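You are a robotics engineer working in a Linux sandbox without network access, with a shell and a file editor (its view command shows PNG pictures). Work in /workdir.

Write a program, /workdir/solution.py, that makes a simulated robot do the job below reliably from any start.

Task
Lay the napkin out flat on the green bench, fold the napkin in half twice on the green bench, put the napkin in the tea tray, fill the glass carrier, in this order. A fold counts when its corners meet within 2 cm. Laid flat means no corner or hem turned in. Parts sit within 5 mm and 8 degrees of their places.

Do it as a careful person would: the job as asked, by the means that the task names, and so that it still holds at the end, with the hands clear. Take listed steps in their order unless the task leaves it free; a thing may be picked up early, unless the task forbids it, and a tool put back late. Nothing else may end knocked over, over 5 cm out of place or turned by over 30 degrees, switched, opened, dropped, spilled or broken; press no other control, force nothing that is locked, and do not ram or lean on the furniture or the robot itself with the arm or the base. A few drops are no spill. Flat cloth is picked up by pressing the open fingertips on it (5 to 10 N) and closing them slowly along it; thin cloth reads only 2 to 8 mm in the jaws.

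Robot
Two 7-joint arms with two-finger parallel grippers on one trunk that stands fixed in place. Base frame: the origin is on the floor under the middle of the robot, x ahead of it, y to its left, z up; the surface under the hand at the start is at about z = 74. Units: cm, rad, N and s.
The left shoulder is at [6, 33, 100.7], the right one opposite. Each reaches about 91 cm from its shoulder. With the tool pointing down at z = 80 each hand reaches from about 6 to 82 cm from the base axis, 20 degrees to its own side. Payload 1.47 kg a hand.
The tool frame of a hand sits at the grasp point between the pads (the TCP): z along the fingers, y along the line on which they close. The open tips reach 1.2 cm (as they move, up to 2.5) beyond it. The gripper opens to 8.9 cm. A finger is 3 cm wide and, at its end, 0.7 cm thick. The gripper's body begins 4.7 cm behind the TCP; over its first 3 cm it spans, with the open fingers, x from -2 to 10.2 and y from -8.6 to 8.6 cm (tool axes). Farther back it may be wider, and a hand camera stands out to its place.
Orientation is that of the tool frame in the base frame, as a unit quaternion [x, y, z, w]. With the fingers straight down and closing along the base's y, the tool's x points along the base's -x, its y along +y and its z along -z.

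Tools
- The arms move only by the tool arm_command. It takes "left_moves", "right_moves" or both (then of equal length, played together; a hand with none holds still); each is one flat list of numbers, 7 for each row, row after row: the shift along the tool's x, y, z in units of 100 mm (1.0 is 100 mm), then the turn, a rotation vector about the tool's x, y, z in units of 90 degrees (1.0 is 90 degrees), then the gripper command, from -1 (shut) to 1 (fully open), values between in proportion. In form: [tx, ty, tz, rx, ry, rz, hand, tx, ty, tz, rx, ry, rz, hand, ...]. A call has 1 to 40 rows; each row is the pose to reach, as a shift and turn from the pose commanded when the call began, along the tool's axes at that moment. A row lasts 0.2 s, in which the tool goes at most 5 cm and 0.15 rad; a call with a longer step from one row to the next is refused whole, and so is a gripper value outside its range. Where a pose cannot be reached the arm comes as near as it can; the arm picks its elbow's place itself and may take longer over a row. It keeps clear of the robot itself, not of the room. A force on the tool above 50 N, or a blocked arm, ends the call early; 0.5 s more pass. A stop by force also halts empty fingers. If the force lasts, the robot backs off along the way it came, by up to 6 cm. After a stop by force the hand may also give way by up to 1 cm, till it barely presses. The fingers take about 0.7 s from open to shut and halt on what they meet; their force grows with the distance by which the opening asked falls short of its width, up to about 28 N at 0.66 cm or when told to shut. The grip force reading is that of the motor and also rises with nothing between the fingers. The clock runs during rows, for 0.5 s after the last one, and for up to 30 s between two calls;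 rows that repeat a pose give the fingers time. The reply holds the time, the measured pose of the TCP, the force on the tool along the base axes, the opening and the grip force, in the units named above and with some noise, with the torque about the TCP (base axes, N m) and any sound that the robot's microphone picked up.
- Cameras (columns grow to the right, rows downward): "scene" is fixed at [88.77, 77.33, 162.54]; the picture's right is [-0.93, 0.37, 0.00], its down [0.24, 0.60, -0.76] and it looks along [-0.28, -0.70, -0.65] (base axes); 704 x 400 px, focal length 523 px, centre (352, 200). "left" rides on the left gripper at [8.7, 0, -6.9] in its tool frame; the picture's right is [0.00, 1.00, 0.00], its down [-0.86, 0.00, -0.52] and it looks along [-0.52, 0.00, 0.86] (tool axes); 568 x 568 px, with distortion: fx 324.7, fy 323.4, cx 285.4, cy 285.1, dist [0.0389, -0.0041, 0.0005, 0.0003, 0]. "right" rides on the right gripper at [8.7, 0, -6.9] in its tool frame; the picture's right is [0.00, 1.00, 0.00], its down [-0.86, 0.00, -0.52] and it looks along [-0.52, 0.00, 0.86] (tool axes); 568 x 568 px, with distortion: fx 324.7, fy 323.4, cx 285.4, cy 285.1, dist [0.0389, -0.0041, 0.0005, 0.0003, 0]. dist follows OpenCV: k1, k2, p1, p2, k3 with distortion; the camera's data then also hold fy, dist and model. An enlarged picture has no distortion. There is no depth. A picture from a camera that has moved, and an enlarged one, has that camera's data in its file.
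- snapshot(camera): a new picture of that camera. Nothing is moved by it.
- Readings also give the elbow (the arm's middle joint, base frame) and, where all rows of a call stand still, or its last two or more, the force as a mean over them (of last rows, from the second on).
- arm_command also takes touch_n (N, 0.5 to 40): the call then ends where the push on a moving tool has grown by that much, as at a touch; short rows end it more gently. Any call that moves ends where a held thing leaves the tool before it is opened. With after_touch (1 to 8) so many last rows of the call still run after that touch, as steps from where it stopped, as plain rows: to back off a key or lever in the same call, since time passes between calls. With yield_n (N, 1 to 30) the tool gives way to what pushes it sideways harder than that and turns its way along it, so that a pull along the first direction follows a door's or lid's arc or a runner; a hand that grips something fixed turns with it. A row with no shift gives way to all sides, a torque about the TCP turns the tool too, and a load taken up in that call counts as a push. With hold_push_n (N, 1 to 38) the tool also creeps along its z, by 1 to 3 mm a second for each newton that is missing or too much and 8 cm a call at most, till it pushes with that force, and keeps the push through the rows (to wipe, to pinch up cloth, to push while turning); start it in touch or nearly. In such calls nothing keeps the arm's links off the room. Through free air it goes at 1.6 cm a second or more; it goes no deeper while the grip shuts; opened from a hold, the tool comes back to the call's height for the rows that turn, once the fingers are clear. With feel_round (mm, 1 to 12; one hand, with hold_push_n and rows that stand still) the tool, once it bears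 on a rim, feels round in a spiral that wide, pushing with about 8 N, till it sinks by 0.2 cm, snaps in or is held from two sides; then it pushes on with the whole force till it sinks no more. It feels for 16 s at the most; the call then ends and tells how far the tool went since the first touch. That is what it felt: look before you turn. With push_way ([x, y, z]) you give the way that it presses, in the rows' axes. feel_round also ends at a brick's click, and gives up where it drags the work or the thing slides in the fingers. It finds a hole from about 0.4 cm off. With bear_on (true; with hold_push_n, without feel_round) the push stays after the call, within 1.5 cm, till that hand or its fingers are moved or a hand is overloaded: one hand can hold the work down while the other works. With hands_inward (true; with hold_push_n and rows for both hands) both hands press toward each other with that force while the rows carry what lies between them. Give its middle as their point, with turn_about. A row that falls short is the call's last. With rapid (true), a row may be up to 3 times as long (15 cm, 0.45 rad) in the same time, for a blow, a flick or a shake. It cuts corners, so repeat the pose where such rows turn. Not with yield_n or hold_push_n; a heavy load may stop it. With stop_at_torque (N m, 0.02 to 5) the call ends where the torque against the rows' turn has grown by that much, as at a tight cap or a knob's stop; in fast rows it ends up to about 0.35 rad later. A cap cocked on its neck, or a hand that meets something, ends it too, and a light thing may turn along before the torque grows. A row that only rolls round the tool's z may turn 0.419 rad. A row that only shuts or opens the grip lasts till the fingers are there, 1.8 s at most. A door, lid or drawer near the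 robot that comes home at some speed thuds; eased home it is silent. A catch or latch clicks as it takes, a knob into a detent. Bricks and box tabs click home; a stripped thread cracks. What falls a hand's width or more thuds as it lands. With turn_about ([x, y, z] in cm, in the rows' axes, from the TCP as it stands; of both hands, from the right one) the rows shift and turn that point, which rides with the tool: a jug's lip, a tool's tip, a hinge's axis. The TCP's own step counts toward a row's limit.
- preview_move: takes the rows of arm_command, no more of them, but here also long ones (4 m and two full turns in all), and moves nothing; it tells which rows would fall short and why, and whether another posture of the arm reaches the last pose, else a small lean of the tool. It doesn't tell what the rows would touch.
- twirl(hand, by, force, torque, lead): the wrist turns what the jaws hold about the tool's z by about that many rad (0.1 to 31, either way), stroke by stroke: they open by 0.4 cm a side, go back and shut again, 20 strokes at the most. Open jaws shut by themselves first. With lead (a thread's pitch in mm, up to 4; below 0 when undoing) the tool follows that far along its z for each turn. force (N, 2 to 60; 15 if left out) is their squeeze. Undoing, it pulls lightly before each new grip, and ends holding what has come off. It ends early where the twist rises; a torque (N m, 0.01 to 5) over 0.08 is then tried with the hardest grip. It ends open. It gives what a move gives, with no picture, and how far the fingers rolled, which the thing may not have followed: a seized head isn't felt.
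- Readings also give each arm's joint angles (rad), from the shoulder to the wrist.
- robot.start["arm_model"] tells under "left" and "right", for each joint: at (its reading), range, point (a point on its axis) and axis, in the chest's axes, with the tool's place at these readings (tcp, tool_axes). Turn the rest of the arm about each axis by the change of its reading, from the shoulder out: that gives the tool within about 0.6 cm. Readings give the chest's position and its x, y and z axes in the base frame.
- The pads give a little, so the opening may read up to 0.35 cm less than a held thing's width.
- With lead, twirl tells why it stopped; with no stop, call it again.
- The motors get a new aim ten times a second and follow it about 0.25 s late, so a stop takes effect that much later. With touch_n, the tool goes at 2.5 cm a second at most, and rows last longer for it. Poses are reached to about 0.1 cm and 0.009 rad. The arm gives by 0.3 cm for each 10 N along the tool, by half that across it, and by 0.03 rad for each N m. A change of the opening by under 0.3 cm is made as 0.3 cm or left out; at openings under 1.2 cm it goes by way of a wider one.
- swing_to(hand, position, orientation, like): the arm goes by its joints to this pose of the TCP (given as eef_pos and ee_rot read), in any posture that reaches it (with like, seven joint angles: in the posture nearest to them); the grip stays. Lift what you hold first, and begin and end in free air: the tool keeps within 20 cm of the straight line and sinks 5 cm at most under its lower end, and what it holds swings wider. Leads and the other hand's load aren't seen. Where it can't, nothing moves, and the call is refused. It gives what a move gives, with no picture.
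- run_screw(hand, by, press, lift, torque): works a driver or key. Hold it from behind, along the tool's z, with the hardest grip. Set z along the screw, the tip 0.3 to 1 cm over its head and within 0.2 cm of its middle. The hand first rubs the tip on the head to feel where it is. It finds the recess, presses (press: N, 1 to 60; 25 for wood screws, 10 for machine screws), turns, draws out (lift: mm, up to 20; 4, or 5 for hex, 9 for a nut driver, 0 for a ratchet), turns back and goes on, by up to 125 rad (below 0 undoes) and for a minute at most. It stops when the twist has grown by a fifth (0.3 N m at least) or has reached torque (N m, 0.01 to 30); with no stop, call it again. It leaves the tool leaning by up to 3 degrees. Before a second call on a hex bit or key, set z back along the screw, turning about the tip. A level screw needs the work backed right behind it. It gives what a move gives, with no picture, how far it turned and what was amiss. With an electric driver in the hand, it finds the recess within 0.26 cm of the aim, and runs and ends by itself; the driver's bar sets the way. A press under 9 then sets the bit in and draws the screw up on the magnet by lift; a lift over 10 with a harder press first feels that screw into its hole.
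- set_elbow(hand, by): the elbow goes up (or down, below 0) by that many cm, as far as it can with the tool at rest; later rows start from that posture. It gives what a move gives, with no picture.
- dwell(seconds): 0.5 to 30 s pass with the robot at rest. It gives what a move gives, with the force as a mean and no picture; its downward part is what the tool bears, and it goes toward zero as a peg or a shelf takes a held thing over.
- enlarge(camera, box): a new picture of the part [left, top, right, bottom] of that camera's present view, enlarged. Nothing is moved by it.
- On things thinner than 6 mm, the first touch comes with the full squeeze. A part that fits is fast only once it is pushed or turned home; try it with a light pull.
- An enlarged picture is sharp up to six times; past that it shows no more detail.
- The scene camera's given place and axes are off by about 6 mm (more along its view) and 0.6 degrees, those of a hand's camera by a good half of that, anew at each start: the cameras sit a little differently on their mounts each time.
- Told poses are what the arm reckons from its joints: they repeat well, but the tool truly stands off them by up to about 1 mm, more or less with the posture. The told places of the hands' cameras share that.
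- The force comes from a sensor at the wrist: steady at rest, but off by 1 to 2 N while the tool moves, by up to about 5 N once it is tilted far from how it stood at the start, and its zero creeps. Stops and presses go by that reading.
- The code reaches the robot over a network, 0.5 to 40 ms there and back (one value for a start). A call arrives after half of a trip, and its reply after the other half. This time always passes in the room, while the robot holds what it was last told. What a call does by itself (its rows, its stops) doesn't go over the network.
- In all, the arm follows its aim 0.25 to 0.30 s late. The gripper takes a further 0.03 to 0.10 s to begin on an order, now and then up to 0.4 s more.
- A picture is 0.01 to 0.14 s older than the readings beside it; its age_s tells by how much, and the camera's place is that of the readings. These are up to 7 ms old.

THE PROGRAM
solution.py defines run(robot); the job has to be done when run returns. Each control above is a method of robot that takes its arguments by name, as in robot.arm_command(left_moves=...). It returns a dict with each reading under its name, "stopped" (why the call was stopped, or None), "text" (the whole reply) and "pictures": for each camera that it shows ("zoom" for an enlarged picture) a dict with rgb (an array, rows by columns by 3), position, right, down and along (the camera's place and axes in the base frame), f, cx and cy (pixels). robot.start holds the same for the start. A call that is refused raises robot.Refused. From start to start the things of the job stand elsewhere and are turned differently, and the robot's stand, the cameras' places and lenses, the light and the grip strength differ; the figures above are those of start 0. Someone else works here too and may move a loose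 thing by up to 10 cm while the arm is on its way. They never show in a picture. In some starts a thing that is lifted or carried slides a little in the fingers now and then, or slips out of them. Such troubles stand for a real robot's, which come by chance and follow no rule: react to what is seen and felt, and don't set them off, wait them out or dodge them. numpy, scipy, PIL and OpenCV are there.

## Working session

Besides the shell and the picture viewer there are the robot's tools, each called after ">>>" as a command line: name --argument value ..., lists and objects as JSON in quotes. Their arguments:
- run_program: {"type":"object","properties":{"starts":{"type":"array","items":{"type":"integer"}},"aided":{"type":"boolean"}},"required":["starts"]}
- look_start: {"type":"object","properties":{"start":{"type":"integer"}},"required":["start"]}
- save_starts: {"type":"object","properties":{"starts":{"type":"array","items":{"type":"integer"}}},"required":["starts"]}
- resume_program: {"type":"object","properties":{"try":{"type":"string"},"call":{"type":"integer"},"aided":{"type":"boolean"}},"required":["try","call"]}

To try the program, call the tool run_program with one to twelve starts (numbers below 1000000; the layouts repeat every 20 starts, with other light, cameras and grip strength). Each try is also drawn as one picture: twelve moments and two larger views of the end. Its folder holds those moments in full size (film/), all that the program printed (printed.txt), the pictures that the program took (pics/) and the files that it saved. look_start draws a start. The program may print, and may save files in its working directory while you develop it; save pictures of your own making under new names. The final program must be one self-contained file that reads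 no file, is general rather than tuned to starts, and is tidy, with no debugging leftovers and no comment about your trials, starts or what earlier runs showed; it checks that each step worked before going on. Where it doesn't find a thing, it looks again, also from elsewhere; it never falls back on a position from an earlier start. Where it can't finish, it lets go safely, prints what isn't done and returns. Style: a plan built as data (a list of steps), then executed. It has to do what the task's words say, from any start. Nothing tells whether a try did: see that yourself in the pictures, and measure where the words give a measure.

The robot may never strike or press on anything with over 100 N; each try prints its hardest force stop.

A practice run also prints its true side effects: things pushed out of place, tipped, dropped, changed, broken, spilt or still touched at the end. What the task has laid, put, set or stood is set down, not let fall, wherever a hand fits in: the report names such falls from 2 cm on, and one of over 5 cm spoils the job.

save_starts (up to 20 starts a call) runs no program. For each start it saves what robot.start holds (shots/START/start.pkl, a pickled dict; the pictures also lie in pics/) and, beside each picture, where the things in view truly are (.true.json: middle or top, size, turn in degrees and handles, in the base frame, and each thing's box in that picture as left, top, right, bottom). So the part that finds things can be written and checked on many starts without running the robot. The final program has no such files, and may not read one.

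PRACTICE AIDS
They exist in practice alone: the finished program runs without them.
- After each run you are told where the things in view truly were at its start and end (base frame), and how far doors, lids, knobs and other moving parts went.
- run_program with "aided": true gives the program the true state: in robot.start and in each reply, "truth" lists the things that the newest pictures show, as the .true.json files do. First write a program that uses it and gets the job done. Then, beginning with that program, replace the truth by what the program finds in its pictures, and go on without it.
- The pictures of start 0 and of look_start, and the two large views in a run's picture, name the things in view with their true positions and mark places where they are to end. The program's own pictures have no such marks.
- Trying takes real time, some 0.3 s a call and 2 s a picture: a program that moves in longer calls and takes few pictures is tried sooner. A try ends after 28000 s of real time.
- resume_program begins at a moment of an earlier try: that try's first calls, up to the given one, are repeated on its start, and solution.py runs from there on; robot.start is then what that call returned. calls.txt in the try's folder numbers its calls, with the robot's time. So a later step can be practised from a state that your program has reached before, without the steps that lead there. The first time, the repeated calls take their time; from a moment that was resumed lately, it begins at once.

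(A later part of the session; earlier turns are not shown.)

```bash
cd /workdir && cat parts/p8_napkin.py parts/pb_plan.py
```

```text
# ---------------------------------------------------------------- laying the napkin out
BACK = 0.7          # a hand lands this far inward, so that the cloth outside its fingers is not turned under


@dataclass
class Lay:
    """A way to lay the napkin down: the holds, the heading of the drag and the hands' yaws in it."""
    holds: dict
    cost: float
    by_hem: bool = False    # whether the holds are the two ends of one hem
    way: float = None
    yaws: dict = None


def are_neighbours(a, b):
    """Whether two tips look like the two ends of one hem."""
    return (a.missing is not None and b.missing is not None
            or a.is_corner and b.is_corner and sum(a.stripes + b.stripes) % 2 == 1
            and 20 < norm(a.xy - b.xy) < NAPKIN + 2.5)


def shared_hem(tip, other):
    """Which hem of a corner leads to its neighbour: by the stripes, or else by the way that it points."""
    if tip.missing is None and sum(tip.stripes) == 1:
        return tip.stripes.index(sum(other.stripes) // 2)
    return min((0, 1), key=lambda side: abs(wrap(heading(other.xy - tip.xy) - tip.hems[side])))


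class Spreader:
    """Lifts the napkin by the best corners in sight and drags it down onto the bench, till it lies flat."""

    def __init__(self, arms, bench):
        self.arms, self.bench, self.fingers = arms, bench, Fingers(arms, bench)
        self.held = {}              # the holds that hands still have
        self.failed = []            # where a pinch came to nothing
        self.used = []              # where the hands let go after the last lay by a hem
        self.repeats = 0            # how often in a row that hem was used
        self.flings = 0             # how often the napkin was laid down since it was last let go
        self.centre, self.turn = None, 0.0

    def lay_flat(self):
        self.held, smoothed, strokes = {}, False, 0
        for attempt in range(60):
            free = "left" if "right" in self.held else "right"
            cloth = self.bench.see_napkin(free, whole=not self.held)
            self.centre, self.turn = self.bench.free_spot()
            if smoothed and cloth.stray() < (0.9 if attempt < 14 else 1.1):
                strokes += 1
                if strokes > 2 or not self.unshear(cloth):
                    return
                continue
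            if DBG["t"] > EXP["until"]: break  # DBG
            smoothed = not smoothed and not self.held and cloth.area > 0.88 * NAPKIN ** 2
            if smoothed:
                self.square_up(cloth)
                continue
            lay = self.choose(cloth)
            if self.held and self.flings < 2 and not (lay and lay.by_hem):
                self.lay_by_one()
            elif lay and self.flings < 7 and all(lay.holds.get(hand) is self.held[hand] for hand in self.held):
                self.take_and_lay(lay)
            elif self.held:
                self.let_go(self.held)
            else:
                raise Failure("no part of the napkin is in reach")
        raise Failure("the napkin did not come to lie flat")

    def let_go(self, hands, pull=0.0):
        self.fingers.iron({hand: self.held.pop(hand) for hand in list(hands)}, pull)
        self.flings *= bool(self.held)

    def note_holds(self):
        self.held = {hand: hold.carried_to(self.arms.pose(hand))
                     for hand, hold in self.fingers.still_held(self.held).items()}

    def take_and_lay(self, lay):
        new = {hand: hold for hand, hold in lay.holds.items() if hand not in self.held}
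        self.repeats = self.repeats + 1 if self.is_used(lay.holds) else 1
        reached = self.fingers.approach(new)
        aimed = {hand: self.fingers.aim(hand, hold) if reached else None for hand, hold in new.items()}
        if None not in aimed.values():
            self.held.update(self.fingers.pinch(aimed))
        self.note_holds()
        self.failed += [hold.pose.xy for hand, hold in new.items() if hand not in self.held
                        and (aimed[hand] is None or None not in aimed.values())]
        if len(self.held) == len(lay.holds):
            self.failed, self.used = [], []
            if len(lay.holds) == 1 or not self.lay_by_two(replace(lay, holds=self.held)) and self.held:
                self.lay_by_one()
            self.bench.napkin = self.centre

    def square_up(self, cloth):
        """Press on the corners, two at a time, and draw them out to those of a square."""
        tips = cloth.corners()
        corners = np.array([tip.xy for tip in tips])
        centre = corners.mean(0)
        turn = wrap(heading(corners - centre) - (135, 225, 315, 45)).mean()
        ahead = np.clip((self.centre - centre) @ unit(turn), -5, 5)
        goals = square(centre + ahead * unit(turn), turn, NAPKIN / 2 + 0.3)
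        inward = square(0, turn, -1) * [[1.1 if tip.missing < 0.9 else 2.4] for tip in tips]
        for ends, way in [((0, 1), turn + 180), ((3, 2), turn)][::-1 if ahead > 0 else 1]:
            self.fingers.stroke({hand: (corners[end] + inward[end], goals[end] + inward[end] + 0.2 * unit(way))
                                 for hand, end in zip(HANDS, ends)})
            corners, ahead = corners + ahead * unit(turn), 0.0

    def unshear(self, cloth):
        """Draw out the shorter diagonal of a napkin that lies askew, as it would fold askew. False if it doesn't."""
        corners = cloth.weave.at(square(0, 0, NAPKIN / 2))
        skew = norm(corners[0] - corners[2]) - norm(corners[1] - corners[3])
        trace("   skew", skew)  # DBG
        if abs(skew) < EXP["skew"]:
            return False
        ways = unit(heading(corners - corners.mean(0)))
        starts = corners - 4.5 * ways
        self.fingers.stroke({hand: (starts[end], starts[end] + (abs(skew) / 4 + 0.6) * ways[end])
                             for hand, end in zip(HANDS, (3, 1) if skew > 0 else (0, 2))}, 6)
        return True

    def is_used(self, holds):
        return all(any(norm(hold.tip.xy - place) < 9 for place in self.used) for hold in holds.values())

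    def pairs(self, cloth):
        """Pairs of tips to lift the napkin by, each with a price; a tip and None for one hand."""
        own = [hold.tip for hold in self.held.values()]
        tips = own + [tip for tip in cloth.tips() if all(norm(tip.xy - other.xy) > 9 for other in own)]
        if cloth.area > 0.72 * NAPKIN ** 2:
            corners = [next((tip for tip in own if norm(tip.xy - corner.xy) < 7), corner)
                       for corner in cloth.corners()]
            for a, b in zip(corners, np.roll(corners, 1)):
                alike = a.is_corner and b.is_corner and sum(a.stripes + b.stripes) % 2 == 0
                doubts = [-1.0 if 0.7 < (tip.missing or 0.0) < 1.6 else tip.doubt for tip in (a, b)]
                if are_neighbours(a, b):
                    yield sum(doubts) + 2 * alike + max(0.0, 32 - norm(a.xy - b.xy)) / 2, a, b
        for a, b in itertools.product([tip for tip in tips if tip.is_corner or tip in own], tips + cloth.edges()):
            apart = norm(a.xy - b.xy)
            if are_neighbours(a, b):
                yield 2 + a.doubt + b.doubt + max(0.0, 32 - apart) / 3, a, b
            elif 25 < apart < 48:
                yield 16 + a.doubt + b.doubt / 2 + max(0.0, 36 - apart) / 3 + b.opening / 30, a, b
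        for tip in [] if own else tips + cloth.edges():
            yield 30 + (tip.doubt if tip.is_corner else 20 - norm(tip.xy - cloth.centre) / 3), tip, None

    def choose(self, cloth):
        """The cheapest lay that the arms can do, or None."""
        best = Lay({}, np.inf)
        for price, a, b in sorted(self.pairs(cloth), key=lambda pair: pair[0]):
            for ends in ((a, b), (b, a)):
                tips = {hand: tip for hand, tip in zip(HANDS, ends) if tip is not None}
                kept = {hand: hold for hand, hold in self.held.items() if tips[hand] is hold.tip}
                cost = price + 4 * ("right" not in tips) + 5 * (len(kept) < len(self.held))
                if b is not None:
                    swing = abs(wrap(heading(ends[0].xy - ends[1].xy) - 90))
                    cost += swing / 60 if swing < 150 else np.inf
                if cost >= best.cost:
                    continue
                options = [[kept[hand]] if hand in kept else self.fingers.options(hand, tip)
                           for hand, tip in tips.items()]
                lays = [self.priced(dict(zip(tips, holds)), cost, cloth) for holds in itertools.product(*options)]
                for lay in sorted(lays, key=lambda lay: lay.cost):
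                    if lay.cost < best.cost and (b is None or self.path(lay)):
                        best = lay
        if best.holds: trace("holds", best.cost, best.way, "hem" if best.by_hem else "any", {h: (k.tip.xy, round(k.tip.match, 2), k.tip.stripes, k.pose.numbers[3:6].round(), round(k.way)) for h, k in best.holds.items()}, best.yaws)  # DBG
        return best if best.holds else None

    def priced(self, holds, cost, cloth):
        """The lay that goes with some holds. Jaws that close across the hem would crease all of it."""
        cost += sum(hold.cost + sum(3 for place in self.failed if norm(hold.pose.xy - place) < 2)
                    for hold in holds.values())
        # If a hem did not get the napkin open, it may be a fold that only looks like one.
        cost += (1.5 if cloth.area > 0.93 * NAPKIN ** 2 else 5.0) * self.repeats * self.is_used(holds)
        if len(holds) == 1:
            return Lay(holds, cost)
        left, right = (holds[hand].tip for hand in HANDS)
        across, by_hem = 90 + wrap(heading(left.xy - right.xy) - 90), are_neighbours(left, right)
        inward = (cloth.centre - left.xy) @ unit(across - 90) > 0
        if by_hem and shared_hem(left, right) != shared_hem(right, left):
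            inward = shared_hem(left, right) == 0
        way, yaws = self.turn + 180 * inward, {}
        for hand, tip, other, side in zip(HANDS, (left, right), (right, left), (1, -1)):
            turn = self.turn + 90 - across
            if by_hem:      # the corner's own hem turns into the line between the hands
                turn += wrap(heading(other.xy - tip.xy) - tip.hems[shared_hem(tip, other)])
            wanted = holds[hand].pose.yaw + turn
            limits = bearing(hand, self.centre + 13 * side * unit(self.turn + 90)) + np.array([42, 318])
            yaws[hand] = float(np.clip(wanted, *limits))
            cost += (abs(wanted - yaws[hand]) + abs(wrap(yaws[hand] - self.turn, 180))) / 30 + abs(turn) / 300
        return Lay(holds, cost, by_hem, way, yaws)

    def path(self, lay, span=None):
        """The stops that lift the napkin by two holds and those that lay it down; None if there is no way."""
        holds, way, line = lay.holds, lay.way, self.turn + 90
        shut = {hand: hold.with_jaws(hold.pose, 0.0) for hand, hold in holds.items()}
        left, right = (shut[hand].tip[:2] for hand in HANDS)
        span = span or float(np.clip(norm(left - right) - 1.0, 20.0, 28.0))
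        outside = np.array([turned(holds[hand].tip.xy - shut[hand].tip[:2], lay.yaws[hand] - shut[hand].yaw)
                            for hand in HANDS]) * lay.by_hem
        ahead, aside = np.clip(outside @ unit(way), 1.5, 4.0), -outside.mean(0) @ unit(line)
        length = 30.0 - ahead.mean() if lay.by_hem else 30.0
        offsets = {hand: side * span / 2 * unit(line) + (ahead.mean() - gap) * unit(way)
                   for hand, side, gap in zip(HANDS, (1, -1), ahead)}

        def poses(middle, height, turn=0.0, yaws=lay.yaws):
            return {hand: tips_pose(hand, middle + turned(offset, turn), height, yaws[hand])
                    for hand, offset in offsets.items()}

        for shift in sorted(np.arange(-3, 5, 0.5), key=abs):
            end = self.centre + (NAPKIN / 2 - ahead.mean()) * unit(way) + (aside - shift) * unit(line)
            landing = {hand: self.landing(hand, holds[hand], end + offsets[hand], lay.yaws[hand]) for hand in holds}
            if None not in landing.values():
                break
        else:
            return None
        run = next((run for run in range(40, 26, -1) if (end - run * unit(way))[0] > 24 and all(
            within_reach(*entry) for entry in poses(end - run * unit(way), length + 3).items())), None)
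        if run is None:
            return None
        rise = [{hand: leant_to_reach(hand, pose.over(12)) for hand, pose in shut.items()}]
        for share in (0.33, 0.66, 1):
            rise.append(poses(between((left + right) / 2, self.centre + aside * unit(line), share),
                              min(length + 5, between(18, 1.6 * length, share)),
                              (1 - share) * wrap(heading(left - right) - line),
                              {hand: between(shut[hand].yaw, lay.yaws[hand], share) for hand in holds}))
        # The hanging napkin is swung outward and drawn back fast, so that its lower hem lands trailing.
        swing = ((run, length + 3, max(2, round((run - 14) / 8.5))), (run - 11, length + 2, 1),
                 (0.6 * run - 1, length - 9, 1), (0.2 * run + 5, 12, 1))
        down = [{**poses(end - rest * unit(way), height), "rows": rows, "step": 14.8}
                for rest, height, rows in swing]
        landed = {hand: pose.over(0.6).but(xy=pose.xy - BACK * holds[hand].outward(pose))
                  for hand, pose in landing.items()}
        down += [{**{hand: pose.over(4) for hand, pose in landing.items()}, "step": 2.5}, {**landed, "step": 1.2}]
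        opened = {hand: hold.pose for hand, hold in holds.items()}
        coming = [{**opened, hand: leant_to_reach(hand, opened[hand].over(height))}
                  for hand in HANDS for height in (6, 18) if holds[HANDS[hand == "left"]] in self.held.values()
                  and hand not in self.held]
        if min(gap_between(stop) for stop in [opened, shut, *coming, *rise, down[0], landed]) < 2.0:
            return None
        self.run = run  # DBG
        return rise, down

    def landing(self, hand, hold, xy, yaw):
        """The pose, if any, in which a shut hand can press its pleat on the bench at xy and open."""
        opened = hold.with_jaws(Pose(*xy, 0, yaw, grip=0.0), hold.pose.grip + SPREAD)
        room = self.fingers.pressing(hand, opened.xy, yaw, opened.grip)
        fits = room and abs(room.pose.yaw - yaw) < 1 and self.bench.surface(xy) == BENCH
        return hold.with_jaws(room.pose, 0.0) if fits else None

    def lay_by_two(self, lay):
        """Let the napkin hang from both hands, draw it taut and drag it down. False if that went wrong."""
        arms, line = self.arms, unit(self.turn + 90)
        path = self.path(lay)
        done = path is not None and not arms.move(*path[0]) and all(map(arms.holds, HANDS))
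        if done:
            arms.move({hand: arms.pose(hand).but(xy=arms.pose(hand).xy + 7 * side * line)
                       for hand, side in zip(HANDS, (1, -1))}, step=1.0, touch_n=2.5)
            taut = (arms.pose("left").tip - arms.pose("right").tip)[:2] @ line
            trace("   taut", taut, "run", self.run, [arms.width(h) for h in HANDS])  # DBG
            trace_truth("   hung")  # DBG
            rise, down = self.path(lay, float(np.clip(taut - 0.8, 20.0, 31.0))) or path
            done = not arms.move(rise[-1], *down, fast=True) and all(map(arms.holds, HANDS))
            trace_truth("   laid %s" % [arms.pose(h).tip[:2].round(1) for h in HANDS])  # DBG
        self.note_holds()
        if done and lay.by_hem:
            self.used = [hold.tip.xy for hold in self.held.values()]
            self.let_go(HANDS, BACK + 0.8)
        elif done:
            best = max(HANDS, key=lambda hand: self.held[hand].tip.match)
            self.flings += 2
            self.let_go([hand for hand in HANDS if hand != best or not self.held[best].tip.is_corner])
        elif len(self.held) == 2:
            self.fingers.give_up()
            self.held = {}
        return done

    def lay_by_one(self):
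        """Let the napkin hang from one hand and drag it down slantwise, for the other hand to take."""
        (hand, hold), = self.held.items()
        arms, side = self.arms, SIDE[hand]
        other, length = HANDS[hand == "left"], 43.5
        way = self.turn + 180 - side * (28 if hand == "right" else 12)
        end = self.centre + 13.5 * unit(self.turn + 180) + side * (11 if hand == "right" else 6) * unit(self.turn + 90)
        yaw = hold.pose.yaw + wrap(way - hold.tip.outward + (0, 70, -70)[self.flings % 3])
        yaw = np.clip(yaw, *(bearing(hand, end) + np.array([50, 310])))
        self.flings += 1
        run = next((run for run in range(54, 30, -1)
                    if within_reach(hand, tips_pose(hand, end - run * unit(way), length + 1.5, yaw))), 30)
        arms.park(other)
        start = arms.pose(hand)
        stopped = arms.move({hand: leant_to_reach(hand, start.but(z=start.z + 12))},
                            {hand: tips_pose(hand, self.centre, length + 4, yaw)}, step=7.0, fast=True)
        down = [{hand: tips_pose(hand, end - rest * unit(way), height, yaw), "step": step} for rest, height, step
                in ((run, length + 1.5, 11), (run / 2 + 2, length / 2 + 3, 11), (6, 6, 11), (0, 4, 2.5))]
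        stopped = stopped or arms.move(*down, fast=True)
        trace_truth("   kite %s run %d" % (self.flings, run))  # DBG
        self.note_holds()
        if stopped:
            self.fingers.give_up()
            self.held = {}


# ---------------------------------------------------------------- the plan
@dataclass
class Step:
    """A part of the job. Its check returns what is amiss, if anything."""
    name: str
    act: object
    check: object = None
    back_to: str = None     # the step to begin again with when it goes wrong; by default itself
    tries: int = 3


def make_plan(spreader, folder, loader):
    room = "make room for the napkin"
    return [Step(room, loader.make_room),
            Step("lay the napkin out flat", spreader.lay_flat, None, room),
            Step("fold the napkin in half", folder.fold_once, folder.check_strip, room, EXP["tries"]),
            Step("fold the napkin in half again", folder.fold_again, folder.check_square, room, EXP["tries"]),
            Step("put the napkin in the tray", folder.put_in_tray, folder.check_in_tray, room, EXP["tries"]),
            *(Step(f"stand glass {number} in the carrier", loader.load_glass) for number in (1, 2, 3, 4))]


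def execute(plan, bench, let_go):
    """Do the steps in order, going back where one fails. Returns what is not done."""
    names, amiss, index = [step.name for step in plan], {}, 0
    while index < len(plan):
        step = plan[index]
        try:
            if not bench.known:
                bench.survey()
            step.act()
            amiss[step.name], stuck = step.check and step.check(), False
        except (Failure, bench.arms.robot.Refused) as failure:
            amiss[step.name], stuck = str(failure), True
            let_go()
            bench.known &= not isinstance(failure, Moved)
        print(f"{step.name}: {amiss[step.name] or 'done'}")
        trace("STEP", step.name, ":", amiss[step.name])  # DBG
        step.tries -= bool(amiss[step.name])
        if DBG["t"] > EXP["until"] and index < 5: step.tries = 0  # DBG
        if amiss[step.name] and step.tries > 0:
            index = names.index(step.back_to or step.name)
        elif stuck:
            break
        else:
            index += 1
    return [name for name in names[:index] if amiss[name]] + names[index:]


def run(robot):
    arms = Arms(robot)
    bench = Bench(arms)
    spreader, folder, loader = Spreader(arms, bench), Folder(arms, bench), Loader(arms, bench)

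    def let_go():
        loader.give_up()
        spreader.fingers.give_up()

    undone = execute(make_plan(spreader, folder, loader), bench, let_go)
    for hand in HANDS:
        arms.park(hand)
    print("Not done: " + "; ".join(undone) if undone else "The job is done.")
```

```bash
cd /workdir && cat dev/dbg.py dev/x10.py dev/build.py dev/mkrs.py dev/ed.py
```

```text
import time as _time, pickle as _pickle
np.set_printoptions(precision=2,suppress=True,linewidth=220)
_T0=_time.time(); DBG={'n':0,'robot':None,'truth':None,'t':0,'call':0}
def trace(*a):
    import re
    line=' '.join(['%.0f'%DBG['t']]+[str(v) for v in a])
    line=re.sub(r'np.float\d+\(([^)]*)\)',r'\1',line).replace('array(','').replace('])',']').replace("'",'')
    line=re.sub(r'(\d\.\d\d)\d+',r'\1',re.sub(r' +',' ',line)).replace('[ ','[').replace(' ,',',').replace(' ]',']')
    with open('log.txt','a') as f: print(line,file=f)
def truth(name='napkin'):
    return [t for t in DBG['truth'] or [] if t['name']==name]
def own():
    t=truth(); return np.array(t[0]['own_corners']) if t else None
def trace_move(arms,goal):
    r=arms.reading; DBG['t']=r['time_s']
    odd=[l[:200] for l in r['text'].split('\n') if 'short' in l or 'sound' in l]
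    with open('moves.txt','a') as f:
        print(DBG['call'],'%.1f'%r['time_s'],'real %.0f'%(_time.time()-_T0),*[f"{h[0]} {arms.pose(h).numbers[:6].round(1)} w{arms.width(h)} F{r[h+'_wrist_force']} J{np.degrees(r[h+'_joint angles']).round().astype(int)}" for h in goal],r['stopped'] or '',*odd,file=f)
    if odd or r['stopped'] and not ('as was asked' in r['stopped'] and min(g.z for g in goal.values())>100): trace('   !!',(r['stopped'] or '')[:90],*odd,*[g.numbers for g in goal.values()])
def trace_truth(tag):
    t=truth()
    if t: trace(tag,'call',DBG['call'],'truth',t[0]['own_corners'],t[0]['lies_open'],t[0]['top_z'])
def save(im,tag):
    DBG['n']+=1; cv2.putText(im,'%d %s t%.0f c%d'%(DBG['n'],tag,DBG['t'],DBG['call']),(4,im.shape[0]-6),0,0.5,(255,255,255),1,cv2.LINE_AA); cv2.imwrite('d%02d_%s.jpg'%(DBG['n'],tag),im)
def trace_cloth(c,tag='top',extra=()):
    save(draw_cloth(c,truth=own(),extra=extra),tag)
    if tag=='top': trace_truth('   seen area %.0f whole %s'%(c.area,c.found and c.whole))
class Spy:
    def __init__(s,robot): s._r=robot; s.Refused=robot.Refused; s.start=robot.start; DBG['truth']=robot.start.get('truth'); DBG['t']=robot.start.get('time_s',0)
    def __getattr__(s,k):
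        def call(**kw):
            DBG['call']+=1
            o=getattr(s._r,k)(**kw)
            if o.get('truth'):
                names={t['name'] for t in o['truth']}
                for t in o['truth']:
                    old=[u for u in DBG.setdefault('seen',[]) if u['name']==t['name']]
                    if t['name']!='napkin' and 'centre' in t and not any(norm(np.subtract(u['centre'],t['centre']))<0.7 for u in old):
                        if len(old)>=(4 if 'glass' == t['name'][-5:] else 1) and t['centre'][2]<81: trace('   MOVED',t['name'],t['centre'],t.get('tilt'),'call',DBG['call'])
                        DBG['seen'].append(t)
                DBG['truth']=o['truth']+[t for t in DBG['truth'] or [] if t['name'] not in names]
            return o
        return call
def trace_gaps(tag):
    C=own()
    if C is None: return
    D=norm(C[:,None]-C)
    trace(tag,'call',DBG['call'],C.tolist(),truth()[0]['lies_open'],truth()[0]['top_z'],'pairs',np.sort(D[np.triu_indices(4,1)])[[0,1,5]])
def trace_fold(tag,c,way):
    trace_gaps(tag); trace('   frame',*c.frame(way),'area %.3f'%(c.area/NAPKIN**2),'mid',[t['centre'] for t in truth()])
    save(draw_cloth(Cloth(Map(c.chart.view,c.centre,20 if tag=='fold1' else 14,c.chart.z,cell=0.08 if tag=='fold1' else 0.056)),tips=[],truth=own()),tag)
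def dump_views(tag,cloths,way):
    DBG['v']=DBG.get('v',0)+1
    _pickle.dump(dict(tag=tag,way=way,t=DBG['t'],own=own(),truth=truth(),views=[({**c.chart.view.picture,'rgb':cv2.imencode('.png',c.chart.view.picture['rgb'])[1]},c.chart.view.place,c.chart.view.axes,c.centre,c.chart.z) for c in cloths]),open('views%02d_%s.pkl'%(DBG['v'],tag),'wb'))
import os,random
EXP=dict(tries=9,until=560,shift1=0.0,shift2=0.0,hem2=1.0,push2=10,aside3=1.5,skew=0.6)
def run(robot):
    v=int(os.getcwd().split('start')[-1]); robot=Spy(robot); rnd=random.Random(v)
    arms=Arms(robot); bench=Bench(arms); S=Spreader(arms,bench); F=Folder(arms,bench); L=Loader(arms,bench); fails=0
    while fails<8 and DBG['t']<EXP['until']:
        try:
            if not bench.known: bench.survey()
            EXP.update(hem2=rnd.choice([0.8,1.4]),push2=rnd.choice([8,10]),aside3=rnd.choice([1.0,2.5])); trace('EXP',EXP)
            L.make_room(); S.lay_flat(); trace('DONE lay_flat'); trace('FLAT',0,own().tolist())
            F.fold_once(); trace('CHECK',F.check_strip())
            F.fold_again(); trace('CHECK',F.check_square())
            C=own()
            if norm(C[:,None]-C).max()<4:
                F.put_in_tray(); trace('CHECK',F.check_in_tray())
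                dump_views('tray',bench.see_both_ways(30,TRAY_FLOOR+0.6),F.way)
            else: dump_views('stack',bench.see_both_ways(32,BENCH+0.6),F.way)
            if DBG['t']>EXP['until']-130: break
        except Failure as e:
            trace('FAIL',e); fails+=1; L.give_up(); S.fingers.give_up(); S.held={}
            if isinstance(e,Moved): bench.known=False
import sys,glob,re
# build.py final | build.py dev [extra.py]
src=''.join(open(f).read() for f in sorted(glob.glob('/workdir/parts/p*.py')))
if sys.argv[1]=='final':
    src='\n'.join(l for l in src.split('\n') if not l.endswith('# DBG')).rstrip()+'\n'
else:
    src+=open('/workdir/dev/draw.py').read()+open('/workdir/dev/dbg.py').read()+''.join(open(f).read() for f in sys.argv[2:])
compile(src,'s','exec'); open('/workdir/solution.py','w').write(src); print(len(src.split('\n')),'lines')
# mkrs.py RUN_startS ... : writes dev/rs.py with the bench state of those runs
import sys,re
out={}
for name in sys.argv[1:]:
    L=[l for l in open(f'/workdir/runs/{name}/log.txt') if ' stock ' in l][-1]
    n=[float(v) for v in re.findall(r'-?\d+\.?\d*',L.split('stock')[1])]
    out[int(name.split('start')[1])]=n
open('/workdir/dev/rs.py','w').write('STOCK=%r\n'%out+'''
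import os
def ticket():
    for i in range(999):
        try: os.close(os.open('/tmp/ticket_%d'%i,os.O_CREAT|os.O_EXCL)); return i
        except FileExistsError: pass
def restore(robot):
    robot=Spy(robot); arms=Arms(robot); b=Bench(arms); n=np.array(STOCK[int(os.getcwd().split('start')[-1])])
    arms.mounts={'left':n[:6],'right':n[6:12]}; b.tray=n[13:16]; b.carrier=n[16:19]; b.glasses=list(n[19:27].reshape(4,2)); b.front=n[-1]; b.known=True
    b.napkin=np.array(truth()[0]['centre'][:2]); arms.aside['right']=b.tray[1]-4
    return arms,b
def shot(arms,hand,tag):
    save(np.ascontiguousarray(arms.look(hand).picture['rgb'][...,::-1]),'s_'+tag)
def zoom(arms,tag,at,half=60):
    c=View(arms.robot.snapshot(camera='scene')['pictures']['scene']).pixels(at).astype(int)
    im=arms.robot.enlarge(camera='scene',box=[int(v) for v in (c[0]-half,c[1]-half,c[0]+half,c[1]+half)])['pictures']['zoom']['rgb']
    save(np.ascontiguousarray(im[...,::-1]),'s_'+tag)
''')
def sub(f,a,b):
    f='/workdir/'+f; s=open(f).read(); assert s.count(a)==1,(f,s.count(a),a); open(f,'w').write(s.replace(a,b))
def cut(f,a,b,new):
    f='/workdir/'+f; s=open(f).read(); assert s.count(a)==1,(f,s.count(a),a); i=s.index(a); j=s.index(b,i) if b else len(s); open(f,'w').write(s[:i]+new+s[j:])
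```

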